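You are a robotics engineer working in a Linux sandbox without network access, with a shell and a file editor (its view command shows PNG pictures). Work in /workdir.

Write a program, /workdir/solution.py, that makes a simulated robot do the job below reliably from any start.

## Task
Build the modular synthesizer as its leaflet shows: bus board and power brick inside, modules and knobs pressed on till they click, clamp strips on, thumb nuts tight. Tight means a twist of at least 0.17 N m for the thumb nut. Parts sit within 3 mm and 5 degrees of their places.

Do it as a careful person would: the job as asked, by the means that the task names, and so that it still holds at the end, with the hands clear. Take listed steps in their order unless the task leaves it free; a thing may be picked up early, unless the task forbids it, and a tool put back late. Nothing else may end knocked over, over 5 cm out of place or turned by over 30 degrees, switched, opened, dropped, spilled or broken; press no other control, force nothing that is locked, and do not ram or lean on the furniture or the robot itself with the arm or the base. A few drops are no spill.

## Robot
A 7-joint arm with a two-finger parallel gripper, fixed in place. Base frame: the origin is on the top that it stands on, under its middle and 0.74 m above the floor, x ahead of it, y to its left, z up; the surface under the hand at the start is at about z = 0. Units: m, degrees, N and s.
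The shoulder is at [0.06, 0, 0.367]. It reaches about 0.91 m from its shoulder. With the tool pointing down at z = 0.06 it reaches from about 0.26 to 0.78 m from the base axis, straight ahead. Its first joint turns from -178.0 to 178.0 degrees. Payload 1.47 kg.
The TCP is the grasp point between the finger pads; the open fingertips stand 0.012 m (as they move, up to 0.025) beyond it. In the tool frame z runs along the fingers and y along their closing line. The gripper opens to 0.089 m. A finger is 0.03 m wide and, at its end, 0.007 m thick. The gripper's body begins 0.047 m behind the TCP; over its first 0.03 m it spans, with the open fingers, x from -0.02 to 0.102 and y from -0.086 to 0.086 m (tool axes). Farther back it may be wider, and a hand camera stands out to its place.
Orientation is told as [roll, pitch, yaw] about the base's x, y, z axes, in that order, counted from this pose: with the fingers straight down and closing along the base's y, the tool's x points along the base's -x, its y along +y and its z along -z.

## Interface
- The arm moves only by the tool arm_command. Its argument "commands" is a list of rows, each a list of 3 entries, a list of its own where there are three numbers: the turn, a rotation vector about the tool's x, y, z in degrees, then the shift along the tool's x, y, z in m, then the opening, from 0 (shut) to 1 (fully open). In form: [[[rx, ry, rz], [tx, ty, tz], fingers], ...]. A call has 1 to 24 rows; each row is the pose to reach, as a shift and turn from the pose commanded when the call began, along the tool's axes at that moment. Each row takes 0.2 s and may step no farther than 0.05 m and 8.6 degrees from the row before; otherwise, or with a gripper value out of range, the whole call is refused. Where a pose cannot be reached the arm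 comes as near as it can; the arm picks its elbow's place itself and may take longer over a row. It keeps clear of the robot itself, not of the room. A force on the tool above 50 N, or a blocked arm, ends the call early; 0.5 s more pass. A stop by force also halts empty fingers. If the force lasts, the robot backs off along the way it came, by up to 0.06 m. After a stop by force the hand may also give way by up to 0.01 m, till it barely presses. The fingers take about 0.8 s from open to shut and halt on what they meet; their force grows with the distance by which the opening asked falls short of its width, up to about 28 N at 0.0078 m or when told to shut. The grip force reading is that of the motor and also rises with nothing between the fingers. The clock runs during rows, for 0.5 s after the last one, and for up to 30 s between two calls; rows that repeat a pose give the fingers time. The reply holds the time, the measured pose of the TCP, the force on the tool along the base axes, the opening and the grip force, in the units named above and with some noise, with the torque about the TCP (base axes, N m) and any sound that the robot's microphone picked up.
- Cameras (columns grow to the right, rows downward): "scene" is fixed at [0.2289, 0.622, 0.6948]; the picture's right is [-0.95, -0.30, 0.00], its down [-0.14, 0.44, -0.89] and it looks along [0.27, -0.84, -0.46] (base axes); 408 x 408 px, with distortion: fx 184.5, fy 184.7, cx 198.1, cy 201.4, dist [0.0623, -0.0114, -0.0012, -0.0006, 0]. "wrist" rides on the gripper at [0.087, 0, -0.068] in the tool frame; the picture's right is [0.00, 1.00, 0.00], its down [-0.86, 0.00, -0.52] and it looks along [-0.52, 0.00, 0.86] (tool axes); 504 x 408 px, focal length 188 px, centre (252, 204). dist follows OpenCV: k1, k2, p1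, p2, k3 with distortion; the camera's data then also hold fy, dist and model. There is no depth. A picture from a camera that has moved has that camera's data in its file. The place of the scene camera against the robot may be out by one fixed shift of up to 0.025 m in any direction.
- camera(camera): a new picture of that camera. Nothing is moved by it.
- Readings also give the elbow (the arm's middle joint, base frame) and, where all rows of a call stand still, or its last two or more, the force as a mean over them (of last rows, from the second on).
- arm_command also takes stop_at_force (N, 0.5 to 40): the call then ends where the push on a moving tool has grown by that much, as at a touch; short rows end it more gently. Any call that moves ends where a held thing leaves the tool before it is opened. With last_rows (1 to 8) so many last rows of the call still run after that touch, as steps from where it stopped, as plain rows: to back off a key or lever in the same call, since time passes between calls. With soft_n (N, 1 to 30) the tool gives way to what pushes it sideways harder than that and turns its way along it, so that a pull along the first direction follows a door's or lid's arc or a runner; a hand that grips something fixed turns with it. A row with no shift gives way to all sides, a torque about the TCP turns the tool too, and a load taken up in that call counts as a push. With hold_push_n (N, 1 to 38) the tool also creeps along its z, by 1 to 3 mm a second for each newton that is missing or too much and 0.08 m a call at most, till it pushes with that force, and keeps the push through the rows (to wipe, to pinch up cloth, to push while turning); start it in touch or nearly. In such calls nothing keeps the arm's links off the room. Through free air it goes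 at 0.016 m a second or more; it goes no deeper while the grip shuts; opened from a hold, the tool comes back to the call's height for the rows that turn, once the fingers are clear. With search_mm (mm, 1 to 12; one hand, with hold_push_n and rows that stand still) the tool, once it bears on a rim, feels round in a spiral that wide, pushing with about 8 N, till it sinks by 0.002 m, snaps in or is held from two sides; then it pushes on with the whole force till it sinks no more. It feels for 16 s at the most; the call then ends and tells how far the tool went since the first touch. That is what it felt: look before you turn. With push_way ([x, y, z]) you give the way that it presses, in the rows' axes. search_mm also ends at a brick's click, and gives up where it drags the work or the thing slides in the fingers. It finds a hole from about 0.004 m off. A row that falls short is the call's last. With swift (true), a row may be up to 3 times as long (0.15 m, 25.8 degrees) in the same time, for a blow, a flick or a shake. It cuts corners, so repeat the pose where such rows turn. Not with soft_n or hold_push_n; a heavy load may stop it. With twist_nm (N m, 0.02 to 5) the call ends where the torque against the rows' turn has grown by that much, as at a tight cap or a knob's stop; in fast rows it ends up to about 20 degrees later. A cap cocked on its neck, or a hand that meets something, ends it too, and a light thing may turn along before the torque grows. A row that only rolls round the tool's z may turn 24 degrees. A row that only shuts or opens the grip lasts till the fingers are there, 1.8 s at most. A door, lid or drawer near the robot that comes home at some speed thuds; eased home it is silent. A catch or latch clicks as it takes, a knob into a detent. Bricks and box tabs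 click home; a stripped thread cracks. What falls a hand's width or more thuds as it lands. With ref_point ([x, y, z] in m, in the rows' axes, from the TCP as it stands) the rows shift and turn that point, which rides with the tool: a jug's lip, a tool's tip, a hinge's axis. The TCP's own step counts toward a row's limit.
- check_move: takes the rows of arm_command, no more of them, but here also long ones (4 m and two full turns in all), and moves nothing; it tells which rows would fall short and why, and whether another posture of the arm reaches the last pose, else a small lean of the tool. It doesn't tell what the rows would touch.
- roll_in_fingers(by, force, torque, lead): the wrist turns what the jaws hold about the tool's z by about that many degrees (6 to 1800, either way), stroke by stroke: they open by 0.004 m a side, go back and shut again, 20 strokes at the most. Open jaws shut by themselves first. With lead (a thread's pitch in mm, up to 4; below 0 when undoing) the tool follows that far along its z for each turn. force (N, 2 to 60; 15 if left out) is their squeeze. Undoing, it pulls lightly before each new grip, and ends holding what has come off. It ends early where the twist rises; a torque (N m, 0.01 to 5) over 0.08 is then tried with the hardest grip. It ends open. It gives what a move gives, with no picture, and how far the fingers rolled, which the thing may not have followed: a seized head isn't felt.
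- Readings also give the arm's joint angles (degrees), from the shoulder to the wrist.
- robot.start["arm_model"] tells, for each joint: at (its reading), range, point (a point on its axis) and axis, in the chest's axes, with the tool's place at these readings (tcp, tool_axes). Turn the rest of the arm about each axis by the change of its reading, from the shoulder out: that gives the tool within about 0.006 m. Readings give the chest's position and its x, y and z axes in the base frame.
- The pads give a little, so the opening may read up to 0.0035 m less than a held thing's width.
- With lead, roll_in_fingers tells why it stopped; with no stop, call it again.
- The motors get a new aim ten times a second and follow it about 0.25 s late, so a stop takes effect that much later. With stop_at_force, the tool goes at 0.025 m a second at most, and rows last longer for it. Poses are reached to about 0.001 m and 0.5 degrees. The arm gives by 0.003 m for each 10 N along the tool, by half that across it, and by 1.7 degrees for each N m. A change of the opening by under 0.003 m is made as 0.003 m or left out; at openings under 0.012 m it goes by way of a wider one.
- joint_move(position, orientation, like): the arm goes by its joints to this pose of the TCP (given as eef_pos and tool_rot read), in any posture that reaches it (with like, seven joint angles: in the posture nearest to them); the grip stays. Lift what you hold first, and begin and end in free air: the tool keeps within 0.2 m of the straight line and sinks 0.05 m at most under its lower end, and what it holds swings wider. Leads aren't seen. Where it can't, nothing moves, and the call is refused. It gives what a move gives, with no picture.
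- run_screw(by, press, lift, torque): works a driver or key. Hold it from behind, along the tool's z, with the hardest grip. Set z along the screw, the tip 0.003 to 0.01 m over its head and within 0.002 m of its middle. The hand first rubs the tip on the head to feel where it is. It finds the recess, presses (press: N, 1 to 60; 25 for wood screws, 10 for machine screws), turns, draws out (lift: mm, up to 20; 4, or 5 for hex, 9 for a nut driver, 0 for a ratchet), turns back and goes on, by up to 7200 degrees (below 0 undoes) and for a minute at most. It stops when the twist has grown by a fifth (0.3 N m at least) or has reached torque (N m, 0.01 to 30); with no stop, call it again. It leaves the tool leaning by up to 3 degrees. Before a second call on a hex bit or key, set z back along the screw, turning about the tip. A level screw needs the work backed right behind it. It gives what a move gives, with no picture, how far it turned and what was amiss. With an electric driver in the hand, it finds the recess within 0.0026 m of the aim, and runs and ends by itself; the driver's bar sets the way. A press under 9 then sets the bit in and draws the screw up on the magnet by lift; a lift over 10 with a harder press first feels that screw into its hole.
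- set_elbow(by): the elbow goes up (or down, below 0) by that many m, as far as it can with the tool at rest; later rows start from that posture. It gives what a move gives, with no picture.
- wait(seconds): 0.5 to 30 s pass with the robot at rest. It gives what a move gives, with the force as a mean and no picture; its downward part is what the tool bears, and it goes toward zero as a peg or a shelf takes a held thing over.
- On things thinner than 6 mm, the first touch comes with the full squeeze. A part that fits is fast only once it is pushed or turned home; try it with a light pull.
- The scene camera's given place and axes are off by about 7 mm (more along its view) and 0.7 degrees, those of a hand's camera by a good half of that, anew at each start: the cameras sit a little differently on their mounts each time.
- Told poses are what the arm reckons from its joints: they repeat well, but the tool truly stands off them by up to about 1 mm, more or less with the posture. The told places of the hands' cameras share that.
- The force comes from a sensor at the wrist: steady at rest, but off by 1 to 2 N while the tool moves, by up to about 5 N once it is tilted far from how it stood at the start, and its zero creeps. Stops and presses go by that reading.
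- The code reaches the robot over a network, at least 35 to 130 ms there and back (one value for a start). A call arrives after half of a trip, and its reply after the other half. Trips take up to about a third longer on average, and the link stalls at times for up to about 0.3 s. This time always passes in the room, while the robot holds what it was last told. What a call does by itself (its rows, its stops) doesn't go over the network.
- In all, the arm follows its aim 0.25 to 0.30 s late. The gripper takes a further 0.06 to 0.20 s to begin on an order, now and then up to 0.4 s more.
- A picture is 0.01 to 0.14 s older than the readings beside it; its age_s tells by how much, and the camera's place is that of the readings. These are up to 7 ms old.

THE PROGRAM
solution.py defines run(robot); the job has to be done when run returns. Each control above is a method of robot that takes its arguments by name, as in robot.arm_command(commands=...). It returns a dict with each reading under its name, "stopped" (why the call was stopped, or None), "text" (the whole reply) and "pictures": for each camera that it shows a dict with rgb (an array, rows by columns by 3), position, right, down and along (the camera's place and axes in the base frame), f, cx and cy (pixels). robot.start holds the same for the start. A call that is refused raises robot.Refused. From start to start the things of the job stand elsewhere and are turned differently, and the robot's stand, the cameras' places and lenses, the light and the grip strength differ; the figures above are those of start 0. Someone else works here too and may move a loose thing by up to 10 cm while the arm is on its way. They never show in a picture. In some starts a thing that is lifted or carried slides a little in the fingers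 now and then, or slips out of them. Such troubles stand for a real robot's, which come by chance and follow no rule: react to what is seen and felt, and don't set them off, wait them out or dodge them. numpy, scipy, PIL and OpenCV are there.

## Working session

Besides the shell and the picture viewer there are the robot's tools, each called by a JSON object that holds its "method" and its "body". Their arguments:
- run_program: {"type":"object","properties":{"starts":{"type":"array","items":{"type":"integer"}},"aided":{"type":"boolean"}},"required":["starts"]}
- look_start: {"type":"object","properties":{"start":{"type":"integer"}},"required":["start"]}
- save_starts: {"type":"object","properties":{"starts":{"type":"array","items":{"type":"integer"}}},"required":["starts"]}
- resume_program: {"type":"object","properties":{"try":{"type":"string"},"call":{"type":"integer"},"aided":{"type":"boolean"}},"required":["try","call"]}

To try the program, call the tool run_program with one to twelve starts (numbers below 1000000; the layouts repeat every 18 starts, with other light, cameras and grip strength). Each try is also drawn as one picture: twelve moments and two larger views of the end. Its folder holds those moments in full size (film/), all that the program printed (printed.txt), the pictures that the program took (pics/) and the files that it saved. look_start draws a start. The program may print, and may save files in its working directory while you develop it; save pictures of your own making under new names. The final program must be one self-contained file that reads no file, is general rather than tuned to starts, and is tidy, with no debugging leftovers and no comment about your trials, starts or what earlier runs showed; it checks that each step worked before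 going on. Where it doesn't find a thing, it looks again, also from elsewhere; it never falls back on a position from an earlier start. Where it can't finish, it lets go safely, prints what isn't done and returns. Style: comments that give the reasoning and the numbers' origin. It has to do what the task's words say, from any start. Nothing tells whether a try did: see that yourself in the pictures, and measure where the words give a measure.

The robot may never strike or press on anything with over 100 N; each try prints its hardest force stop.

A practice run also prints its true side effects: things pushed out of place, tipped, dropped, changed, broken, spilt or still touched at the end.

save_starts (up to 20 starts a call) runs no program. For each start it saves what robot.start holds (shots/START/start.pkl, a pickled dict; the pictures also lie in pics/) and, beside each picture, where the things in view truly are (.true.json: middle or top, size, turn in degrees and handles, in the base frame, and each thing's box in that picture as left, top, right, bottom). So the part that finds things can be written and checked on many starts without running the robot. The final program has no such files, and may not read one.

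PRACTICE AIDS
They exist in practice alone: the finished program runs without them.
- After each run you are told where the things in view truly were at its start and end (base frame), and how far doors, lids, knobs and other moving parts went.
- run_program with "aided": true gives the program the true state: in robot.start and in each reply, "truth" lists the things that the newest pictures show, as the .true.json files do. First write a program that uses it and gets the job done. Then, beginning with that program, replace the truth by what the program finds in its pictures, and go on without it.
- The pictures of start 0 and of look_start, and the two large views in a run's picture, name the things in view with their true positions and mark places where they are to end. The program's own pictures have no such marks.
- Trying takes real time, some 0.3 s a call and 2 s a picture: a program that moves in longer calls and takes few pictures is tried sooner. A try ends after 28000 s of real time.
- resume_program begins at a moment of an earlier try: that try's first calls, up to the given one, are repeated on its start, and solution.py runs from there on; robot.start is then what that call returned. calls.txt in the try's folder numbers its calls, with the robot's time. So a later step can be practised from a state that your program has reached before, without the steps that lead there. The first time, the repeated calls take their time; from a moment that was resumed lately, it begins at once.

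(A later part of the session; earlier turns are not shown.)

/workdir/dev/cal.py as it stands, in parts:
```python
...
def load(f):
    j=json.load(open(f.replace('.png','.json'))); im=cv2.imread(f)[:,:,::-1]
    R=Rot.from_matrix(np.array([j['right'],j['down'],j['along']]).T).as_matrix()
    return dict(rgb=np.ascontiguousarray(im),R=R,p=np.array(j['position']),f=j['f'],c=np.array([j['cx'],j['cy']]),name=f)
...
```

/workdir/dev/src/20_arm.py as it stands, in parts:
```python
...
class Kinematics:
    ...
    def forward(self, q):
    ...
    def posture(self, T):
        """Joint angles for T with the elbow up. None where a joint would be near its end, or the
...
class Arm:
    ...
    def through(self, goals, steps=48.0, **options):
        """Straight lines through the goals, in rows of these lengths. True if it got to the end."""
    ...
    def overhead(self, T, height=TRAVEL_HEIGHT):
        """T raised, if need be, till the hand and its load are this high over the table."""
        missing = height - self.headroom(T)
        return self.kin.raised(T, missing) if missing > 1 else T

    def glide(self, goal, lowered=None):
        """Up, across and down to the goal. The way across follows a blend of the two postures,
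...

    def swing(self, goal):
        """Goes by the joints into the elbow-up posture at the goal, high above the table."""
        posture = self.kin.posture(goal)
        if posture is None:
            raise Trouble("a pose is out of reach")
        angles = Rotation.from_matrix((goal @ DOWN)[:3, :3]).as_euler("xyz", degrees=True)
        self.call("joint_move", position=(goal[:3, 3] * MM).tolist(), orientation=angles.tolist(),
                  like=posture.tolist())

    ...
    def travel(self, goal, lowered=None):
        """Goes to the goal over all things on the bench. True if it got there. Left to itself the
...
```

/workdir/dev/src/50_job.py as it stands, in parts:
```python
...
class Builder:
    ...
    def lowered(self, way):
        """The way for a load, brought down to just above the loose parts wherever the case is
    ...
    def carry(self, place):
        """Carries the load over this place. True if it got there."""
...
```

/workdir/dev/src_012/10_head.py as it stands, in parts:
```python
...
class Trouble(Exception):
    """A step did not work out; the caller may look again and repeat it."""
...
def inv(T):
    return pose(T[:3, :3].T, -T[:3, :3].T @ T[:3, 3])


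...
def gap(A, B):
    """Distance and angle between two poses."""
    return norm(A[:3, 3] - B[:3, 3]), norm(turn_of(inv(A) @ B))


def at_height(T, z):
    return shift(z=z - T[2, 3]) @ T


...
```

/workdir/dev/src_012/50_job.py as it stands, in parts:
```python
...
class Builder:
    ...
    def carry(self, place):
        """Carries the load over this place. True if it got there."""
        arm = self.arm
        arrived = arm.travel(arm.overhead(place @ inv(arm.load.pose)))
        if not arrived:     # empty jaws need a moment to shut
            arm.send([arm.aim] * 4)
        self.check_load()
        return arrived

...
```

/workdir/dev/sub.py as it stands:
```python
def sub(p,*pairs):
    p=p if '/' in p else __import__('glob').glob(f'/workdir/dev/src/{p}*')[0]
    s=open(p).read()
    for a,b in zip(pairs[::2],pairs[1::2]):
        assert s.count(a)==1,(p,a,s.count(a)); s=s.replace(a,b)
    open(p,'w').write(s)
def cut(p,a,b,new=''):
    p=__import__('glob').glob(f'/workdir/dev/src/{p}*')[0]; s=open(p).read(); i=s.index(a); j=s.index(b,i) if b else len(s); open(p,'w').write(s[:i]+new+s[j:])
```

```bash
cd /workdir && cat dev/src/50_job.py
```

```text
# ----------------------------------------------------------------------------------------------
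# The job
# ----------------------------------------------------------------------------------------------

STANDOFF = shift(z=-32)     # back along the tool from a grasp: the fingers are above any handle
LEANS = (0, 10, -10, 18, -18, 25, -25, 32, -32, 39, -39, 46, -46)
STEEP_LEANS = (50, 55, 45, 60, -30, -25, 0)     # to turn a fallen part; beyond -32 the camera meets the table
STEEPEST = 62               # at this lean the gripper's body is about to meet the table
RELEASE = 5.0               # how much wider than a part the jaws open to let it go
THREAD_PITCH = 1.0          # of the M6 studs
TWIST = 0.24                # N m; the task asks for 0.17 at least
TRIES = 14                  # a part that lies on its head needs three even if all goes well

# A hold taken with a lean: the tool's pose in the part's frame, and the openings before and after.
Grasp = namedtuple("Grasp", "tool opening width")


def grasp_of(hold, lean, play):
    """A leaning finger leads with one corner: that stays at the hold's depth, and it moves toward
    the middle of the handle as the lean grows."""
    slant = np.radians(lean)
    ahead = turn(z=hold.heading)[:3, 0] * np.cos(slant) * lean / 50
    tips = hold.spot + FINGER_HALF_WIDTH * (abs(np.sin(slant)) * UP + ahead)
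    tool = shift(*tips) @ hand(hold.heading, lean) @ shift(z=-tip_reach(hold.width))
    return Grasp(tool, hold.width + play, hold.width)


def set_down(shape, tool, opening):
    """The lie and the pose in which a held thing is left on a table at the origin, so that it or a
    finger just touches. `tool` is told in the thing's frame. A fallen one is turned a step toward
    upright, if the hand can lean that far and leaves it only a short way to drop."""
    lies = shape.part.lies
    for lie, T in [(lies[lies.index(shape) - 1], shape.righting)] * (shape is not shape.part) + [(shape, np.eye(4))]:
        T = shift(*-apply(T, shape.height / 2 * UP)) @ T
        T = shift(z=-min(lowest(T, shape.bulk), lowest(T @ tool, gripper_blocks(opening)))) @ T
        if lie is shape or lowest(T, shape.bulk) < 8 and tilt_of(T @ tool @ DOWN) < STEEPEST:
            return lie, T


class Builder:
    def __init__(self, robot):
        self.arm = Arm(robot)
        self.scene = Scene(self.arm)
        self.grasp = None       # the grasp on the arm's load

    # -- planning

    def best_of(self, places, tool, opening, least, others=None):
        """Of the places for a part, the one where the hand at `tool` on it has the most room and
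        the easiest wrist; None if it has less room than `least` or no reach at each of them."""
        arm, options = self.arm, []
        for place in places:
            T = place @ tool
            room = self.scene.room(T, gripper_blocks(opening), others)
            if room > least and tilt_of(T @ DOWN) < STEEPEST:
                options.append((abs(arm.kin.roll(T)) / 45 - min(room, 5), place))
        for _, place in sorted(options, key=lambda option: option[0]):
            if arm.kin.reaches(place @ tool) and arm.kin.reaches(place @ tool @ STANDOFF):
                return place
        return None

    def grasps(self, shape, place, others, turning):
        """Ways to take a thing at this place, best first: its pose as taken, the grasp, and the
        room that is asked for the hand. If `turning`, only those fit to set it down less fallen."""
        for (least, play), lean, hold in product(((1.5, 10), (0.3, 6)), STEEP_LEANS if turning else LEANS, shape.holds):
            grasp = grasp_of(hold, lean, play)
            if shape.symmetry and clearance(grasp.tool, gripper_blocks(grasp.opening), np.eye(4), shape.bulk) < 0:
                continue
            if not turning or set_down(shape, grasp.tool, hold.width + RELEASE)[0] is not shape:
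                origin = self.best_of([place @ spin for spin in shape.spins()], grasp.tool, grasp.opening, least, others)
                if origin is not None:
                    yield origin, grasp, least

    def plans(self, thing, seat):
        """Ways to move the thing, best first: its pose as taken, the grasp, and the turn with
        which it goes into the seat. That is None where it has to be set down and taken anew."""
        shape, target = thing.shape, self.scene.seat_pose(seat)
        places = [target @ spin for spin in shape.spins() if shape is seat.shape]
        others = [other for other in self.scene.loose if other is not thing]
        makeshifts = []
        for turning in [True] * (shape is not seat.shape) + [False]:
            for origin, grasp, least in self.grasps(shape, thing.pose, others, turning):
                place = self.best_of(places, grasp.tool, grasp.width + RELEASE, least, others)
                if place is None:
                    makeshifts.append((origin, grasp, None))
                else:
                    yield origin, grasp, inv(target) @ place
        yield from makeshifts

    # -- taking and carrying

    def take(self, thing, origin, grasp):
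        arm, scene, shape = self.arm, self.scene, thing.shape
        thing.pose = origin
        arm.opening = grasp.opening
        if not arm.travel(origin @ grasp.tool @ STANDOFF):
            raise Trouble(f"the hand did not get over the {shape.name}")
        found = scene.confirm(thing, scene.snap()) and thing.shape is shape
        if not found or gap(thing.pose, origin)[0] > 8 or gap(thing.pose, origin)[1] > 12:
            raise Trouble(f"the {shape.name} is not where it was")
        goal = thing.pose @ grasp.tool
        arm.through([goal @ STANDOFF, goal @ shift(z=-18), goal, goal], (48, 48, 3, 3), stop_at_force=4)
        if gap(arm.tool, goal)[0] < 2.5:
            if arm.stopped:     # closing lengthens the fingers by up to 2 mm
                arm.through([arm.aim @ shift(z=-2)])
            arm.grip(0)
        if abs(arm.width - grasp.width) > 2.5:
            arm.grip(grasp.opening)
            arm.through([arm.aim @ STANDOFF])
            scene.lose(thing)
            raise Trouble(f"the fingers did not get hold of the {shape.name}")
        # The jaws centre and square the part; how it stands between them is what was seen.
        seen = inv(arm.tool) @ thing.pose @ grasp.tool
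        scene.loose.remove(thing)
        self.grasp, arm.load = grasp, Thing(shape, shift(seen[0, 3], 0, seen[2, 3]) @ inv(grasp.tool))
        arm.clicks = 0

    def is_fast(self):
        """Tries the load with a light pull: the arm gives by 3 mm at 10 N, and no part weighs 3 N."""
        arm = self.arm
        arm.through([shift(z=3) @ arm.aim] * 3)
        fast = arm.force[2] < -4.5
        arm.through([shift(z=-3) @ arm.aim])
        return fast

    def check_load(self):
        arm, load = self.arm, self.arm.load
        if arm.width < self.grasp.width - 3:
            arm.load = None
            below = levelled(arm.tool @ load.pose)
            self.scene.lose(Thing(load.shape.part, at_height(below, self.scene.floor_under(below[:3, 3]))))
            raise Trouble(f"the {load.shape.name} slipped out of the fingers")

    def measure_load(self, view):
        """Finds how the load now stands in the fingers. One picture does not tell a shift along the
        line of sight, so the load is taken to have slid straight down, and a long one to have swung."""
        arm, load = self.arm, self.arm.load
        T = arm.tool @ load.pose
        pivot = levelled(inv(load.pose) @ shift(z=tip_reach(arm.width) - 5) @ DOWN)
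        options = [(fit([view], load.shape, T, (0.5, 0.2, 0.3, 0.2, 0.5, 0.3), 2, pivot), 0.06)]
        slips = ((2, 0.7, 0.03), (2, 8, 0)) if load.shape.radius > 50 else ((0.5, 0.5, 0.03),)
        for sunk, (aside, swing, bonus) in product((0, 4, 8), slips):
            slack = (aside, 0.3, 3, 0.3, swing, 0.5)
            options.append((fit([view], load.shape, shift(z=-sunk) @ T, slack, 4, pivot), bonus))
        # The less a fit assumes, the likelier it is.
        T = max(options, key=lambda option: view.support(load.shape, option[0]) + option[1])[0]
        load.pose = inv(arm.tool) @ T
        return view.behind([(T, load.shape.bulk)])

    def lowered(self, way):
        """The way for a load, brought down to just above the loose parts wherever the case is
        clear of it. Should the load slip, it then has little room to turn over."""
        arm, case = self.arm, self.scene.case
        unfitted = [seat.shape for seat in SEATS if seat not in self.scene.built]
        unfitted.remove(arm.load.shape.part)
        height = 8 + max([REST_HEIGHT] + [part.height + max(part.levels) for part in unfitted])
        low = [shift(z=height - arm.headroom(T)) @ T for T in way]
        free = [clearance(T, gripper_blocks(arm.width), case.pose, case.shape.bulk) > 15
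                and clearance(T @ arm.load.pose, arm.load.shape.bulk, case.pose, case.shape.bulk) > 15
                and arm.kin.reaches(T) for T in low]
        return [low[k] if all(free[max(k - 1, 0):k + 2]) else T for k, T in enumerate(way)]

    def carry(self, place):
        """Carries the load over this place. True if it got there."""
        arm = self.arm
        arrived = arm.travel(arm.overhead(place @ inv(arm.load.pose)), self.lowered)
        if not arrived:     # empty jaws need a moment to shut
            arm.send([arm.aim] * 4)
        self.check_load()
        return arrived

    def aim_at(self, seat, spin):
        """Carries the load over the seat and measures both there. Gives the tool's pose for the seat."""
        arm, scene = self.arm, self.scene
        for _ in range(6):
            if self.carry(scene.seat_pose(seat, seat.proud) @ spin) and scene.track_case(self.measure_load(scene.snap())):
                goal = scene.seat_pose(seat, seat.proud) @ spin @ inv(arm.load.pose)
                if gap(goal, arm.tool)[1] < 3:
                    return goal
        raise Trouble(f"the {seat.shape.name} could not be brought over its seat")

    def let_go(self):
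        """Opens and backs off. Gives the thing as it was left."""
        arm = self.arm
        thing = Thing(arm.load.shape, arm.tool @ arm.load.pose)
        arm.grip(self.grasp.width + RELEASE)
        arm.load = None
        self.scene.lose(thing)
        arm.through([arm.aim @ STANDOFF] * 2)
        return thing

    def put(self, seat, spin):
        """Sets the load into the seat. It is in if it comes to rest well down its guides. A nut or
        knob that stops early bears on the end of its stud or shaft, and is felt onto it."""
        arm = self.arm
        for attempt in range(4):
            goal = self.aim_at(seat, spin)
            touched = arm.lower(goal, seat.guided + 9, 6)
            if touched and (attempt or not seat.shape.symmetry) and 1.5 < arm.tool[2, 3] - goal[2, 3] < seat.guided + 4:
                arm.send([arm.aim] * 4, hold_push_n=8, search_mm=4, push_way=(-UP @ arm.aim[:3, :3]).tolist())
            self.check_load()
            if touched and arm.tool[2, 3] - goal[2, 3] < min(seat.guided / 2, 4):
                return self.let_go()
        raise Trouble(f"the {seat.shape.name} does not go into its seat")

    def bare_places(self):
        """Poses for the load on bare spots round the case where it can also be taken up again."""
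        arm, scene, shape = self.arm, self.scene, self.arm.load.shape
        tool, opening = inv(arm.load.pose), self.grasp.width + RELEASE
        lie, left = set_down(shape, tool, opening)
        spots = [grounded(scene.bench @ shift(x, y)) for x in range(-260, 301, 40) for y in range(-240, 241, 40)]
        # The hand leans most freely in the middle of the arm's reach.
        for spot in sorted(spots, key=lambda T: abs(arm.kin.polar(T)[0] - 470) + gap(T, arm.tool)[0] / 4):
            turned = [spot @ turn(z=yaw) for yaw in range(0, 360, 90 if shape.radius > 30 else 45)]
            places = [shift(z=0.5) @ T @ left for T in turned
                      if scene.is_bare(T, lie) and any(self.grasps(lie, T, None, lie is not lie.part))]
            place = self.best_of(places, tool, opening, 0)
            if place is not None:
                yield place

    def park(self):
        """Sets the load down where it can be taken anew. An early touch shows that a spot is taken."""
        arm = self.arm
        for place in islice(self.bare_places(), 4):
            goal = place @ inv(arm.load.pose)
            if self.carry(place):
                arm.lower(goal, 15, 5)
                self.check_load()
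                if arm.tool[2, 3] < goal[2, 3] + 7:
                    return self.let_go()
        raise Trouble("there is no free spot")

    # -- taking a part home

    def upright_over(self, place, tool, opening):
        place = self.best_of([levelled(place) @ turn(z=yaw) for yaw in range(0, 360, 15)], tool, opening, -np.inf)
        if place is None:
            raise Trouble("a pose is out of reach")
        return place @ tool

    def press(self, seat):
        """Pushes on the part's top with shut fingertips, harder and harder till it clicks; held by
        its sides it would slip first."""
        arm, scene = self.arm, self.scene
        if arm.clicks:      # it has gone home already
            return
        top = scene.seat_pose(seat, seat.proud + seat.shape.height)
        goal = self.upright_over(top, shift(z=tip_reach(0)) @ hand(0), 0)
        if gap(at_height(goal, arm.aim[2, 3]), arm.aim)[0] < 3 and tilt_of(arm.aim @ DOWN) < 1.5:
            goal = shift(*goal[:3, 3]) @ pose(levelled(arm.aim @ DOWN)[:3, :3]) @ DOWN
        else:
            arm.travel(shift(z=15) @ goal)
        arm.grip(0)
        if not arm.lower(goal, 5, 4) or arm.tool[2, 3] > goal[2, 3] + 3:
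            arm.through([shift(z=25) @ arm.aim])
            raise Trouble(f"the {seat.shape.name} does not stand at the height of its seat")
        for force in (15, 23, 30, 38):
            if not arm.clicks:
                arm.send([arm.aim] * 7, hold_push_n=force)
        for _ in range(3):      # each mm adds 3.3 N, and push fits take up to 45 N
            if not arm.clicks and not arm.stopped:
                arm.send([shift(z=-1) @ arm.aim] * 3)
        arm.through([shift(z=40) @ arm.aim])
        if not arm.clicks:
            raise Trouble(f"the {seat.shape.name} did not click")

    def tighten(self, seat):
        """Takes the nut with an upright hand on the stud's axis and rolls it down the thread."""
        arm, scene = self.arm, self.scene
        grasp = grasp_of(NUT.holds[0], 0, 8)
        goal = self.upright_over(scene.seat_pose(seat, seat.proud), grasp.tool, grasp.opening)
        arm.opening = grasp.opening
        arm.travel(goal @ STANDOFF)
        on_case = inv(scene.case.pose) @ goal
        if not scene.track_case(scene.snap()):
            raise Trouble("the case has moved")
        goal = scene.case.pose @ on_case
        if not arm.through([goal @ STANDOFF, goal, goal], stop_at_force=4):
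            arm.through([arm.aim @ STANDOFF])
            raise Trouble("the fingers did not get down to the nut")
        # The nut has six turns to go, and a call makes about three.
        tight = any("torque" in str(arm.call("roll_in_fingers", by=1080, torque=TWIST, lead=THREAD_PITCH)["stopped"])
                    for _ in range(4))
        arm.through([arm.aim @ STANDOFF] * 2)
        if not tight:
            raise Trouble("the nut does not come tight")
        if not scene.sits(seat, scene.snap()):
            raise Trouble("the nut is tight but not down on the strip")

    # -- the whole

    def bring(self, seat, choice):
        """Gets a part into the seat, by another plan for each choice. Gives the thing as it was
        left there, or None if it had to be taken in a way that does not suit the seat."""
        arm, scene = self.arm, self.scene
        place = scene.seat_pose(seat)
        thing = scene.locate(seat.shape, place[:3, 3])
        plans = list(islice(self.plans(thing, seat), choice + 1))
        if not plans:
            raise Trouble(f"there is no way to take the {seat.shape.name}")
        origin, grasp, spin = plans[-1]
        self.take(thing, origin, grasp)
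        if seat.finish and scene.floor_under(thing.centre) > 5 and self.is_fast():
            left = self.let_go()
            if gap(thing.pose, place)[0] > seat.proud + 5:
                left.view = thing.view
                scene.visits += [left.centre] * TRIES
                raise Trouble(f"the {seat.shape.name} that was taken is fast in another seat")
            arm.clicks += 1
            return left
        if spin is None:
            self.park()
            return None
        left = self.put(seat, spin)
        if not scene.sits(seat, scene.snap(), seat.proud):
            raise Trouble(f"the {seat.shape.name} is not seen in its seat")
        return left

    def finish(self, seat, thing):
        scene = self.scene
        scene.loose.remove(thing)       # the hand is to go for it, not to keep clear of it
        try:
            if seat.finish:
                getattr(self, seat.finish)(seat)
        except Trouble:
            scene.lose(thing)
            raise
        scene.set_built(scene.built + [seat])

    def install(self, seat):
        """Fills one seat. After any trouble it starts over from what the camera shows."""
        troubles = 0
        for _ in range(TRIES):
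            try:
                if self.arm.load:
                    self.park()
                thing = self.bring(seat, troubles // 2)
                if thing:
                    self.finish(seat, thing)
                    return
            except Trouble as trouble:
                troubles += 1
                print(f"Once more: {trouble}.")
        raise Trouble(f"the {seat.shape.name} could not be fitted")

    def review(self, seats):
        """Looks the case over, and counts as loose again what is no longer in its seat."""
        scene = self.scene
        view = scene.look(scene.case.centre, 190, yaw_of(scene.case.pose))
        for seat in seats:
            if seat in scene.built and not scene.sits(seat, view):
                scene.set_built([other for other in scene.built if other is not seat])
                scene.lose(Thing(seat.shape, scene.seat_pose(seat)))

    def build(self):
        scene = self.scene
        scene.find_case()
        scene.survey(list(dict.fromkeys(seat.shape for seat in SEATS)), NEAR_BY)
        for step in STEPS:
            for _ in range(3):
                for seat in step:
                    if seat not in scene.built:
                        self.install(seat)
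                self.review(step)
                if all(seat in scene.built for seat in step):
                    break
            else:
                raise Trouble("a part does not stay in its seat")

    def retire(self):
        """Sets down what is still held and takes the hand clear."""
        arm = self.arm
        if arm.load:
            with suppress(Trouble):
                self.park()
        if arm.load:
            arm.lower(shift(z=-lowest(arm.aim @ arm.load.pose, arm.load.shape.bulk)) @ arm.aim, TRAVEL_HEIGHT, 4)
            self.let_go()
        arm.through([arm.overhead(arm.aim, 2 * TRAVEL_HEIGHT)])


def run(robot):
    builder = Builder(robot)
    for action in (builder.build, builder.retire):
        try:
            action()
        except Trouble as trouble:
            print(f"Stopped: {trouble}.")
    left = [seat.shape.name for seat in SEATS if seat not in builder.scene.built]
    print("Not fitted: " + ", ".join(left) if left else "The synthesizer is built.")
```

```bash
cd /workdir && cat dev/sub.py dev/build.sh dev/hooks.py dev/cap.py dev/drop.py dev/vt.py dev/tr.sh dev/lg.sh; diff dev/src_012/20_arm.py dev/src/20_arm.py; ls; ls tries 2>/dev/null | tail -30; df -h . | tail -1
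```

```text
def sub(p,*pairs):
    p=p if '/' in p else __import__('glob').glob(f'/workdir/dev/src/{p}*')[0]
    s=open(p).read()
    for a,b in zip(pairs[::2],pairs[1::2]):
        assert s.count(a)==1,(p,a,s.count(a)); s=s.replace(a,b)
    open(p,'w').write(s)
def cut(p,a,b,new=''):
    p=__import__('glob').glob(f'/workdir/dev/src/{p}*')[0]; s=open(p).read(); i=s.index(a); j=s.index(b,i) if b else len(s); open(p,'w').write(s[:i]+new+s[j:])
#!/bin/bash
# build.sh [dev|final] [extra file]
cd /workdir; cat dev/src/*.py > solution.py; [ "$1" != final ] && cat dev/hooks.py $2 >> solution.py; python3 -m py_compile solution.py && wc -l solution.py


# ---- development hooks (not part of the final program)
import pickle as _pk, time as _tm, functools as _ft, traceback as _tb, builtins as _bi, os as _os
np.set_printoptions(precision=2, suppress=True, linewidth=200)
_LOG=open('log.txt','a',buffering=1); _T0=_tm.time(); _S=dict(n=0,t=0,calls=0,scene=None)
def log(*a): _bi.print(f"{_S['t']:6.1f}",*a,file=_LOG)
def print(*a): log('!!',*a); a[0].startswith('Once') or _bi.print(*a)
_STD=('time_s','eef_pos','tool_rot','ft_force','moment','width','finger_force','joint angles','elbow','joints allow','chest','mean force')
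def _p(T): return f"[{T[0,3]:.1f} {T[1,3]:.1f} {T[2,3]:.1f} y{yaw_of(T):.1f}"+(f" T{min(tilt_of(T),180-tilt_of(T)):.1f}" if 0.3<tilt_of(T)<179.7 else '')+"]"
def _c(T):
    sc=_S['scene']; return _p(inv(sc.case.pose)@T if sc and sc.case else T)
def _n(s): return s.name[:3]+('','/side/','/head/')[s.part.lies.index(s)]
_call=Arm.call
def _call2(self,control,**k):
    try: r=_call(self,control,**k)
    except Trouble as t: log('REFUSED',str(t)[:200]); raise
    _S['tr']=r.get('truth'); _S['t']=r['time_s']; _S['calls']+=1
    ex=[l[:400 if control!='arm_command' else 160].replace('the force on the tool changed by as much as was asked','TOUCH').split('; the comm')[0] for l in r['text'].split('\n') if not l.startswith(_STD)]
    log(f"   #{_S['calls']} {control[:4]}{len(k.get('commands',''))}",*[f'{a[:6]}={v}' for a,v in k.items() if a in('hold_push_n','search_mm')],_c(self.tool),'F',r['ft_force'],'w',round(self.width,1),self.joints.round().astype(int),' | '.join(ex)); return r
Arm.call=_call2
_snap=Scene.snap
def _snap2(self):
    _S['scene']=self; arm=self.arm; cam=arm.robot.camera; got={}
    class R:
        def camera(s,**k): got['r']=cam(**k); return got['r']
    real=arm.robot; arm.robot=R()
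    try: v=_snap(self)
    finally: arm.robot=real
    _S['n']+=1; _S['calls']+=1; v.n=_S['n']; d=got['r']; p=dict(d['pictures']['wrist']); p['rgb']=cv2.imencode('.png',p['rgb'])[1]
    tag=_tb.extract_stack()[-2].name; tag=tag if tag!='look' else [f.name for f in _tb.extract_stack()[:-2] if f.name!='w'][-1]
    _pk.dump(dict(pic=p,tool=arm.tool,width=arm.width,tag=tag,truth=d.get('truth'),error=self.camera.error,case=self.case and self.case.pose,
        built=[SEATS.index(s) for s in self.built],loose=[(t.shape.name,t.pose) for t in self.loose],load=arm.load and (arm.load.shape.name,arm.load.pose)),open(f"v{v.n:03d}_{tag}.pkl",'wb'))
    tr=d.get('truth') or []; tr=tr['things'] if isinstance(tr,dict) else tr
    odd=[f"{t['name']} tilt {t['tilt']} "+_c(shift(*np.array(t['centre'])*1000)@turn(z=t['yaw'])) for t in tr if t.get('tilt',0)>8 and 'centre' in t and t['name'].split()[-1] in('module','nut','knob','strip','brick','board') and (self.built or t['tilt']>50)]
    log(f"   #{_S['calls']} v{v.n} {tag}",*odd); return v
Scene.snap=_snap2
def _hook(cls,name,after):
    f=getattr(cls,name)
    def w(self,*a,**k):
        pre=after(self,None,*a) if after.__name__=='both' else None
        r=f(self,*a,**k); after(self,(r,pre),*a); return r
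    setattr(cls,name,w)
_hook(Scene,'calibrate',lambda s,r,c: log('calibrated',s.camera.error[:3,3],turn_of(s.camera.error),_p(r[0])))
_hook(Scene,'survey',lambda s,r,*a: log('survey',*[f"{_n(t.shape)}{t.score:.2f}{_c(t.pose)}" for t in s.loose+list(s.trays.values())]))
_hook(Scene,'note',lambda s,r,v,shape,c,rad,*a: rad==160 and log('note',*[f"{_n(t.shape)}{t.score:.2f}{_c(t.pose)}" for t in s.loose if t.view is v]))
def both(s,r,t,v):
    if r is None: return t.pose,t.view
    log('confirm',_n(t.shape),r[0],getattr(r[1][1],'n',''),[round(float(x.support(t.shape,t.pose)),2) for x in (r[1][1],v) if x],_c(t.pose),'moved',np.round(gap(t.pose,r[1][0]),1))
_hook(Scene,'confirm',both)
def both(s,r,v):
    if r is None: return s.case.pose
    log('case',r[0],round(float(v.support(s.case.shape,s.case.pose)),2),_p(s.case.pose))
_hook(Scene,'track_case',both)
def _sits(s,r,seat,v,proud=0):
    P=s.seat_pose(seat,proud); T=fit([v],seat.shape,P,(3,3,.7,.5,.5,3 if seat.shape.symmetry else .01),3); log('sits' if seat not in s.built else 'review',seat.shape.name,r[0],round(float(v.support(seat.shape,T)),2),_p(inv(P)@T))
_hook(Scene,'sits',_sits)
def both(s,r,v):
    L=s.arm.load
    if r is None: return L.pose
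    D=L.pose@inv(r[1]); tip=np.array([0,0,20.]); log('load',L.shape.name,[round(float(v.support(L.shape,s.arm.tool@P)),2) for P in (r[1],L.pose)],apply(D,tip)-tip,turn_of(D))
_hook(Builder,'measure_load',both)
def both(s,r,goal,*a):
    if r: log('lowered',r[0],'off',s.tool[:3,3]-goal[:3,3])
_hook(Arm,'lower',both)
def both(s,r,t,origin,g):
    if r is None: log('take',_n(t.shape),'tool on part',_p(g.tool),'open',g.opening,'tool',_p(origin@g.tool))
_hook(Builder,'take',both)
def both(s,r,seat):
    log('=== done' if r else '=== install',seat.shape.name,np.round(seat.place),'real',round(_tm.time()-_T0),'cpu',round(_tm.process_time()))
_hook(Builder,'install',both)
_run=run
def run(robot):
    try: _run(robot)
    except BaseException: log(_tb.format_exc()); raise

# ---- smoke test: ends early
CAP=330
_call3=Arm.call
class _End(Exception): pass
def _call4(self,control,**k):
    if _S['t']>CAP: raise _End
    return _call3(self,control,**k)
Arm.call=_call4
_run2=run
def run(robot):
    try: _run2(robot)
    except _End: _bi.print('capped')

# ---- drop test: lets go of some parts on the way, skips the tightening
import random as _rnd
DROP_P=dict(bus=.4,pow=.4,red=.3,blu=.3,yel=.3,gre=.2,whi=.2,cla=.4,thu=.5,kno=.4)
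_D=dict(left=None,seat=None,armed=False)
_inst=Builder.install
def _install(self,seat):
    if _D['seat'] is None: _rnd.seed(int(self.scene.camera.error[0,3]*1e4))
    _D['seat']=seat; _D['armed']=_rnd.random()<DROP_P[seat.shape.name[:3]]
    try: _inst(self,seat)
    except Trouble as t:
        log('!! FAILED',t); _bi.print('FAILED',seat.shape.name)
        if self.arm.load:
            with suppress(Trouble): self.park()
        if self.arm.load: self.let_go()
        self.scene.set_built(self.scene.built+[seat])
Builder.install=_install
Builder.review=lambda self,seats: None
Builder.tighten=lambda self,seat: None
_carry=Builder.carry
def _carry2(self,place):
    if _D['armed']:
        _D['armed']=False; arm=self.arm; start=arm.overhead(arm.aim); end=arm.overhead(place@inv(arm.load.pose)); s=_rnd.uniform(-0.15,1.0)
        if s<0: mid=shift(z=(start[2,3]-arm.aim[2,3])*0.5)@arm.aim; arm.through([mid]); nxt=start
        else:
            a,b=arm.kin.posture(start),arm.kin.posture(end)
            f=lambda s: at_height(arm.kin.forward(np.radians(a+s*(b-a)))[0],start[2,3]+s*(end[2,3]-start[2,3]))
            d=gap(start,end)[0]; arm.travel(f(max(s-60/d,0))); nxt=f(min(s+20/d,1))
        log('!! DROP',_n(arm.load.shape),round(s,2),_c(nxt))
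        arm.opening=arm.width+12; arm.through([nxt],25); arm.send([arm.aim]*3); arm.grip(0); self.check_load()
    return _carry(self,place)
Builder.carry=_carry2
import glob,pickle,time,json,sys
for _f in sorted(glob.glob('/workdir/dev/src/[0-9]*.py')): exec(compile(open(_f).read(),_f,'exec'))
np.set_printoptions(precision=2, suppress=True, linewidth=200)
def loadv(f,cam):
    d=pickle.load(open(f,'rb')); p=dict(d['pic']); p['rgb']=cv2.imdecode(p['rgb'],1)
    v=View(p,cam,d['tool'],d['width']); v.tag=d['tag']; v.truth=d.get('truth'); v.file=f; v.extra=d; return v
def loadrun(run,cam=None):
    cam=cam or Camera(); return [loadv(f,cam) for f in sorted(glob.glob(run+'/v[0-9]*.pkl'))],cam
def truth(start):
    tr={}
    for t in json.load(open(f'/workdir/shots/{start%18}/pics/000_scene.true.json'))['things']:
        tr.setdefault(t['name'].split()[0],[]).append(shift(*np.array(t['centre'])*1000)@turn(z=t['yaw'])@shift(z=-t['size'][2]*500))
    return tr
def draw(v,items,sc=3,crop=None,gam=1.4):
    im=cv2.resize((255*(v.image/255)**(1/gam)).astype(np.uint8),None,fx=sc,fy=sc,interpolation=cv2.INTER_CUBIC)
    for shape,T in items:
        P,n,f,c=v.edges(shape,T,2.0); u=v.project(P,T)
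        for a,b,k in zip(u,f,c):
            good=k>0.5 and norm(a-b)<1
            cv2.circle(im,tuple(np.round(((a+0.5)*sc-0.5)*8).astype(int)),8,(0,255,255) if good else (255,0,255),-1,cv2.LINE_AA,3)
    if crop:
        c=(v.project(np.array([0,0,items[0][0].top/2]),items[0][1])*sc).astype(int); im=cv2.getRectSubPix(im,crop,tuple(map(float,c)))
    return im
def sheet(ims,cols,out='/workdir/v/a.png'):
    w=max(i.shape[1] for i in ims); h=max(i.shape[0] for i in ims); M=np.zeros((h*((len(ims)+cols-1)//cols),w*cols,3),np.uint8)
    for k,i in enumerate(ims): M[h*(k//cols):h*(k//cols)+i.shape[0],w*(k%cols):w*(k%cols)+i.shape[1]]=i
    cv2.imwrite(out,M[:,:,::-1])
def geofit(make,g,obs,names,prior=1.5,iters=4):
    """fit geometry numbers g[names] of make(g) on obs=[(views,T,slack,cam)], alternating with poses"""
    g=dict(g); g0=dict(g)
    for it in range(iters):
        S=make(g); A=[];B=[]; Sd=[make({**g,n:g[n]+0.002}) for n in names]; H=np.eye(len(names))/prior**2; r=-np.array([g[n]-g0[n] for n in names])/prior**2
        for k,(views,T,slack,cam) in enumerate(obs):
            T=fit(views,S,T,slack,2.5,camera=cam); obs[k]=(views,T,slack,cam); Js=[];ms=[];ws=[]
            for v in views:
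                P,n,f,c=v.edges(S,T,2.0); u=v.project(P,T); m=((f-u)*n).sum(1); eye=apply(inv(T),v.pose[:3,3])
                cols=[]
                for D in Sd:
                    Q=D.seen_from(eye)[:,0]; d=norm(P[:,None]-Q[None]); Q=Q[d.argmin(1)]; Q=np.where(d.min(1)[:,None]<0.02,Q,P)
                    cols.append(((v.project(Q,T)-u)*n).sum(1)/0.002)
                for p in np.eye(6)*.01: cols.append(((v.project(P,T@nudge(p))-u)*n).sum(1)/.01)
                Js.append(np.stack(cols,1)); ms.append(m); ws.append(c/(1+(m/0.5)**2)/0.25)
            J,m,w=map(np.concatenate,(Js,ms,ws)); N=len(names); F=J.T*w@J; b=J.T@(w*m); F[N:,N:]+=np.diag(np.array(slack,float)**-2)
            K=F[:N,N:]@np.linalg.inv(F[N:,N:]); H+=F[:N,:N]-K@F[N:,:N]; r+=b[:N]-K@b[N:]
        st=np.linalg.solve(H,r)
        for n,s in zip(names,st): g[n]=round(float(g[n]+s),2)
    return g
def things(v):
    t=v.truth or []; return t['things'] if isinstance(t,dict) else t
def nm(s): return s.name[:3]+('','/side/','/head/')[s.part.lies.index(s)]
def pp(T): return f"[{T[0,3]:.1f} {T[1,3]:.1f} {T[2,3]:.1f} y{yaw_of(T):.0f} T{tilt_of(T):.0f}]"
def getv(run,n,cam=None):
    cam=cam or Camera(); v=loadv(glob.glob(f'/workdir/runs/{run}/v{n:03d}*')[0],cam); cam.error=v.extra['error']; return v
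def scene_of(run,v):
    d=pickle.load(open('/workdir/shots/0/start.pkl','rb')); B=Builder(type('R',(),dict(start=d))); sc=B.scene; sc.camera=v.camera
    sc.bench=v.extra['case']; sc.case=Thing(CASE,sc.bench); sc.set_built([SEATS[k] for k in v.extra['built']])
    for f in sorted(glob.glob(f'/workdir/runs/{run}/v0*survey.pkl'))[:3]:
        w=loadv(f,v.camera); sc.overviews.append(w)
        for x,y,_ in NEAR_BY:
            c=apply(w.extra['case'],(x,y,10))
            if norm(c[:2]-w.pose[:2,3])<220:
                for S in TRAYS:
                    for T,s in detect(w,S,c,110,1):
                        if s>SURE: sc.trays[S]=Thing(S,grounded(T),w,s)
    return B,sc
#!/bin/bash
# tr.sh run-prefix : trouble overview
for d in runs/$1*; do echo "## $d $(grep '=== done' $d/log.txt | tail -1 | cut -c1-70)"; grep -a '!!\|REFUSED\|left the tool\|Traceback\|Error\|heard: [^s]\|force above\|blocked\|out of reach' $d/log.txt | sed 's/ F \[.*\] stopped/ stopped/; s/ F \[.*\] heard/ heard/; s/ F \[.*\] out of/ out of/; s/Once more: //; s/  */ /g' | cut -c1-120 | awk '{k=$0; sub(/^ *[0-9.]+ /,"",k); if(k==p){n++} else {if(n)print "     x"n+1; print; n=0}; p=k} END{if(n)print "     x"n+1}' | head -${2:-14}; done
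#!/bin/bash
# lg.sh run t0 t1 [width]
awk -v a=$2 -v b=$3 '$1+0>=a && $1+0<=b' runs/$1/log.txt | sed 's/  */ /g; s/\[ /[/g; s/out of reach, approached as far as the arm can/OOR/; s/thumb nut/nut/g' | cut -c1-${4:-200}
106a107
>         self.short = False      # whether the last rows fell short for want of reach
135a137
>         self.short = not (arrived or self.stopped or "hold_push_n" in options)
173c175
<     def glide(self, goal):
---
>     def glide(self, goal, lowered=None):
175c177,178
<         so the wrist turns the way round that it can go. True if it got there."""
---
>         so the wrist turns the way round that it can go. True if it got there. `lowered` may
>         bring poses of the way, the goal too, down from the travel height."""
181,182c184,186
<         count = int(max(gap(start, end)[0] / 38, np.abs(last - first).max() / 15)) + 1
<         way = [start] if gap(start, self.aim)[0] > 1 else []
---
>         pace = 0.6 if lowered else 1.0
>         count = int(max(gap(start, end)[0] / 38, np.abs(last - first).max() / 15) / pace) + 1
>         way = [start]
186c190,192
<         return self.through(way + [end, goal, goal])
---
>         way = lowered(way + [end]) if lowered else way + [end, goal]
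>         lift = way[:1] * 2 if gap(way[0], self.aim)[0] > 1 else []      # twice, as the arm cuts corners
>         return self.through(lift + way[1:] + way[-1:])
205c211
<     def travel(self, goal):
---
>     def travel(self, goal, lowered=None):
207c213,214
<         elbow drifts sideways, down toward the bench or into a joint's end; a hop sets that right."""
---
>         elbow drifts sideways, down toward the bench or into a joint's end; a hop sets that right.
>         A load is taken on one only if the arm has fallen short."""
209a217
>         first = drifted and (self.short or not self.load and gap(self.aim, goal)[0] > 100)
211c219
<         for by_joints in (drifted and gap(self.aim, goal)[0] > 100, True):
---
>         for by_joints in (first, True):
214c222
<             if not self.stopped and self.glide(goal):
---
>             if not self.stopped and self.glide(goal, lowered):
__pycache__
dev
pics
runs
shots
solution.py
start0
v
/dev/vda        252G  5.0G   77G   7% /
```

```bash
cd /workdir && cp -r dev/src dev/src_015 && cat > /tmp/e1.py <<'EOF'
exec(open('/workdir/dev/sub.py').read())
cut('20','    def glide(self, goal, lowered=None):','    def swing(self, goal):','''    def glide(self, goal):
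        """Up, across and down to the goal. The way across follows a blend of the two postures,
        so the wrist turns the way round that it can go. True if it got there."""
        start, end = self.overhead(self.aim), self.overhead(goal)
        first, last = self.kin.posture(start), self.kin.posture(end)
        if last is None:
            raise Trouble("a pose is out of reach")
        first = self.joints if first is None else first
        count = int(max(gap(start, end)[0] / 38, np.abs(last - first).max() / 15)) + 1
        way = [start] if gap(start, self.aim)[0] > 1 else []
        for s in np.arange(1, count) / count:
            T = self.kin.forward(np.radians(first + s * (last - first)))[0]
            way.append(at_height(T, start[2, 3] + s * (end[2, 3] - start[2, 3])))
        return self.through(way + [end, goal, goal])

''')
sub('20','def travel(self, goal, lowered=None):','def travel(self, goal):','self.glide(goal, lowered)','self.glide(goal)')
cut('50','    def lowered(self, way):','    def carry(self, place):')
sub('50','arm.travel(arm.overhead(place @ inv(arm.load.pose)), self.lowered)','arm.travel(arm.overhead(place @ inv(arm.load.pose)))')
EOF
python3 /tmp/e1.py; dev/tr.sh 015 20; grep -h "survey" runs/015_start36/log.txt | grep -v '#' | cut -c1-900 | head -5;  grep -h "survey" runs/015_start51/log.txt | grep -v '#' | cut -c1-900 | head -3
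```

```text
## runs/015_start36  973.3 === done thumb nut [122.  58.  58.] real 1352 cpu 42
 140.8 !! the blue module is not where it was.
 349.0 !! the thumb nut is not where it was.
 571.2 !! the thumb nut is not seen in its seat.
 776.3 !! the thumb nut is not where it was.
 997.7 #285 arm_2 [-130.4 -67.4 125.7 y-135.1 T18.1] heard: thud, thud
1003.1 !! the thumb nut is not seen in its seat.
1196.2 !! no thumb nut is to be found.
     x13
3084.9 !! Stopped: the thumb nut could not be fitted.
3094.7 !! Not fitted: thumb nut, knob, knob, knob, knob, knob, knob, knob
## runs/015_start37 1409.0 === done knob [81. 33. 52.] real 2177 cpu 39
1414.5 !! The synthesizer is built.
## runs/015_start42 1408.9 === done knob [81. 33. 52.] real 2172 cpu 36
 249.3 !! the white module is not where it was.
1282.3 #340 arm_18 [276.3 -73.9 113.2 y-91.3 T10.0] out of reach, approached as far as the arm can: row 16 (row 16: the 
1414.4 !! The synthesizer is built.
## runs/015_start43 1453.7 === done knob [81. 33. 52.] real 2144 cpu 49
 89.2 #42 arm_15 [0.8 -26.4 118.7 y-89.9] stopped in row 15: the held thing left the tool
 90.6 !! the power brick slipped out of the fingers.
 310.4 #159 arm_15 [-51.2 -102.5 115.9 y178.4 T0.4] stopped in row 7: the held thing left the tool
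 311.9 !! the clamp strip slipped out of the fingers.
 958.7 !! the thumb nut is not where it was.
1459.3 !! The synthesizer is built.
## runs/015_start45 1406.2 === done knob [81. 33. 52.] real 2138 cpu 36
 713.2 #219 arm_13 [297.8 22.5 68.9 y132.7 T9.9] out of reach, approached as far as the arm can: row 12 (row 12: the arm
1274.7 #345 arm_18 [279.0 -69.8 111.8 y-91.8 T9.4] out of reach, approached as far as the arm can: row 16 (row 16: the a
1411.8 !! The synthesizer is built.
## runs/015_start47 1367.3 === done knob [81. 33. 52.] real 2075 cpu 38
1254.7 #342 arm_18 [272.7 -68.1 111.1 y-90.6 T10.1] F [1.4, 2.2, 0.1] w 30.1 [-18 -8 50 171 63 9 -76] stops so far: 1 | 
1254.7 !! the hand did not get over the knob.
1256.6 #343 arm_10 [278.3 -58.4 114.0 y-78.0 T5.6] F [0.6, 1.1, 0.0] w 30.1 [-21 -12 50 172 48 16 -76] stops so far: 2 |
1374.3 !! The synthesizer is built.
## runs/015_start49 1433.3 === done knob [81. 33. 52.] real 2137 cpu 40
 77.1 !! the power brick is not where it was.
 353.6 !! the thumb nut is not where it was.
1440.6 !! The synthesizer is built.
## runs/015_start51  173.8 === done blue module [-41.   0.  28.] real 217 cpu 14
 186.4 #94 arm_14 [-118.9 1.5 139.3 y88.6] stopped in row 8: the held thing left the tool
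 187.9 !! the yellow module slipped out of the fingers.
 260.3 !! there is no way to take the yellow module.
 274.2 !! the yellow module is not where it was.
 389.4 !! no yellow module is to be found.
 493.7 !! the yellow module is not where it was.
 603.7 !! no yellow module is to be found.
     x2
 751.0 !! there is no way to take the yellow module.
     x7
1355.2 !! Stopped: the yellow module could not be fitted.
1356.9 !! Not fitted: yellow module, green module, white module, clamp strip, clamp strip, thumb nut, thumb nut, thumb n
## runs/015_start52 1391.1 === done knob [81. 33. 52.] real 2063 cpu 40
 338.7 !! the thumb nut is not where it was.
 541.8 !! a pose is out of reach.
 917.5 #244 arm_12 [300.5 26.6 68.1 y134.3 T10.3] out of reach, approached as far as the arm can: row 11 (row 11: the ar
1281.4 #346 arm_18 [287.1 -64.5 111.1 y-89.5 T10.4] F [0.5, 1.2, 1.1] w 30.0 [-17 -7 48 171 64 9 -76] stops so far: 1 | 
1281.4 !! the hand did not get over the knob.
1399.0 !! The synthesizer is built.
## runs/015_start53 1350.7 === done knob [81. 33. 52.] real 2010 cpu 38
1087.5 !! the knob is not where it was.
1356.0 !! The synthesizer is built.
  42.3 survey pow0.96[-231.5 -108.2 10.1 y-121.4] red0.96[-297.2 -132.9 6.1 y0.1] blu0.91[-297.1 8.9 5.6 y0.0] yel0.96[-222.3 8.3 7.5 y0.1] gre0.96[-372.9 8.9 5.6 y0.0] whi0.98[-372.7 -132.6 7.2 y-0.0] cla0.52[-401.2 -47.5 23.0 y-89.5] bus0.80[-25.9 -260.4 12.5 y7.2 T34.9] cla0.77[-24.8 -126.4 21.9 y7.4] cla0.63[-22.7 -165.9 6.1 y7.1] thu0.87[259.0 29.3 2.2 y-134.5] thu0.84[360.6 28.9 2.2 y-134.5] thu0.82[309.5 29.2 2.0 y-134.5] thu0.73[208.4 29.0 2.2 y-134.5] kno0.87[309.1 -26.9 2.5 y-134.5] kno0.87[208.3 -27.1 3.1 y-134.5] kno0.83[258.6 -26.9 2.9 y-134.5] kno0.81[359.4 -82.3 2.4 y-134.5] kno0.78[309.1 -82.3 2.5 y-134.5] kno0.74[208.3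 -82.2 3.2 y-134.5] kno0.74[258.5 -82.4 3.0 y-134.5] tra0.97[-295.9 -61.7 -0.0 y0.0] tra0.98[282.0 -27.2 0.0 y0.0]
 149.3 survey yel0.96[-223.5 8.9 7.2 y-0.0] gre0.96[-374.1 9.7 4.6 y-0.0] whi0.98[-374.1 -131.7 6.2 y-0.1] cla0.52[-402.6 -46.6 21.9 y-89.5] cla0.77[-26.2 -126.0 22.5 y7.3] cla0.63[-24.1 -165.4 6.7 y7.1] thu0.87[257.8 29.4 4.1 y-134.6] thu0.84[359.4 28.9 4.6 y-134.6] thu0.82[308.4 29.2 4.1 y-134.6] thu0.73[207.2 29.2 3.9 y-134.6] kno0.87[307.9 -26.9 4.6 y-134.6] kno0.87[207.0 -26.9 4.8 y-134.6] kno0.83[257.4 -26.8 4.8 y-134.6] kno0.81[358.1 -82.3 4.7 y-134.6] kno0.78[307.8 -82.2 4.7 y-134.6] kno0.74[207.0 -82.0 4.9 y-134.6] kno0.74[257.2 -82.3 5.0 y-134.6] blu0.97[-287.7 -65.3 4.2 y-0.1] tra0.88[-298.8 -60.9 -0.6 y-0.0] tra0.72[-265.9 -112.1 -0.6 y-89.9]
1069.8 survey kno0.87[307.4 -28.7 1.9 y-134.6] kno0.87[206.6 -28.7 2.6 y-134.6] kno0.83[256.9 -28.6 2.4 y-134.6] kno0.81[357.6 -84.2 2.0 y-134.6] kno0.78[307.3 -84.1 2.2 y-134.6] kno0.74[206.5 -83.8 3.0 y-134.6] kno0.74[256.7 -84.1 2.8 y-134.6] thu0.49[-8.7 -18.3 50.0 y-134.6] thu/side/0.61[10.6 13.9 50.1 y-174.7] tra0.74[-82.6 183.3 -0.7 y-90.5] tra0.98[284.1 -30.0 -0.5 y-0.5]
1192.8 survey kno0.87[307.4 -28.7 1.9 y-134.6] kno0.87[206.6 -28.7 2.6 y-134.6] kno0.83[256.9 -28.6 2.4 y-134.6] kno0.81[357.6 -84.2 2.0 y-134.6] kno0.78[307.3 -84.1 2.2 y-134.6] kno0.74[206.5 -83.8 3.0 y-134.6] kno0.74[256.7 -84.1 2.8 y-134.6] thu0.59[-4.6 25.9 54.5 y-128.7 T37.0] tra0.89[-300.4 -64.3 0.1 y-0.1] tra0.72[-5.9 47.8 -0.4 y0.2]
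1249.0 survey kno0.87[307.4 -28.7 1.9 y-134.6] kno0.87[206.6 -28.7 2.6 y-134.6] kno0.83[256.9 -28.6 2.4 y-134.6] kno0.81[357.6 -84.2 2.0 y-134.6] kno0.78[307.3 -84.1 2.2 y-134.6] kno0.74[206.5 -83.8 3.0 y-134.6] kno0.74[256.7 -84.1 2.8 y-134.6] thu0.60[7.7 -18.7 49.8 y-134.6] thu/side/0.67[149.4 63.0 2.3 y-95.4] tra0.74[-82.7 183.3 -0.7 y-90.5] tra0.97[284.2 -30.2 -0.5 y-0.5]
  41.6 survey pow0.97[-210.8 -110.5 10.5 y-125.9] red0.97[-297.6 -131.2 5.7 y0.1] blu0.92[-297.5 10.8 5.5 y0.1] yel0.95[-213.9 25.8 7.6 y-2.9] gre0.96[-373.3 10.7 5.5 y0.0] whi0.99[-373.2 -130.9 6.7 y0.0] bus0.84[-149.5 -228.5 7.8 y4.4 T5.0] cla0.84[-20.3 -176.4 18.1 y4.4] cla0.59[-30.5 -122.8 5.6 y4.4] thu0.94[308.7 37.5 2.0 y-134.9] thu0.88[257.7 39.5 1.9 y-134.9] thu0.86[358.9 35.0 1.7 y-134.9] thu0.83[207.2 41.4 1.7 y-134.9] kno0.91[205.0 -14.9 3.1 y-134.9] kno0.89[255.4 -16.8 2.8 y-134.9] kno0.87[305.7 -18.9 2.5 y-134.9] kno0.84[353.7 -76.3 2.4 y-134.9] kno0.80[253.1 -72.2 3.2 y-134.9] kno0.80[303.4 -74.3 2.6 y-134.9] kno0.78[202.7 -70.0 3.5 y-134.9] tra0.98[278.7 -18.6 -0.0 y-2.3]
 246.6 survey gre0.96[-373.0 10.9 4.7 y-0.0] whi0.99[-373.1 -130.7 5.9 y-0.1] cla0.84[-20.2 -176.6 17.7 y4.3] cla0.59[-30.4 -123.0 5.1 y4.3] thu0.94[309.1 36.8 1.9 y-135.0] thu0.88[258.1 38.9 1.7 y-135.0] thu0.86[359.2 34.3 1.6 y-135.0] thu0.83[207.6 40.8 1.5 y-135.0] kno0.91[205.3 -15.4 2.8 y-135.0] kno0.89[255.7 -17.4 2.6 y-135.0] kno0.87[306.0 -19.5 2.4 y-135.0] kno0.84[353.9 -77.0 2.4 y-135.0] kno0.80[253.3 -72.8 3.0 y-135.0] kno0.80[303.7 -75.0 2.5 y-135.0] kno0.78[203.0 -70.5 3.3 y-135.0] yel0.61[-152.4 9.9 13.9 y-0.5] yel0.45[-113.4 -7.7 54.6 y0.1] tra0.96[281.2 -18.3 -0.2 y-2.5] tra0.77[-297.6 -59.0 -0.6 y0.0]
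 263.2 survey gre0.96[-373.0 10.9 4.7 y-0.0] whi0.99[-373.1 -130.7 5.9 y-0.1] cla0.84[-20.2 -176.6 17.7 y4.3] cla0.59[-30.4 -123.0 5.1 y4.3] thu0.94[309.1 36.8 1.9 y-135.0] thu0.88[258.1 38.9 1.7 y-135.0] thu0.86[359.2 34.3 1.6 y-135.0] thu0.83[207.6 40.8 1.5 y-135.0] kno0.91[205.3 -15.4 2.8 y-135.0] kno0.89[255.7 -17.4 2.6 y-135.0] kno0.87[306.0 -19.5 2.4 y-135.0] kno0.84[353.9 -77.0 2.4 y-135.0] kno0.80[253.3 -72.8 3.0 y-135.0] kno0.80[303.7 -75.0 2.5 y-135.0] kno0.78[203.0 -70.5 3.3 y-135.0] yel0.70[-162.5 4.1 32.4 y-7.2 T14.3] tra0.96[281.2 -18.3 -0.2 y-2.5] tra0.78[-298.0 -59.4 -0.6 y0.0]
```

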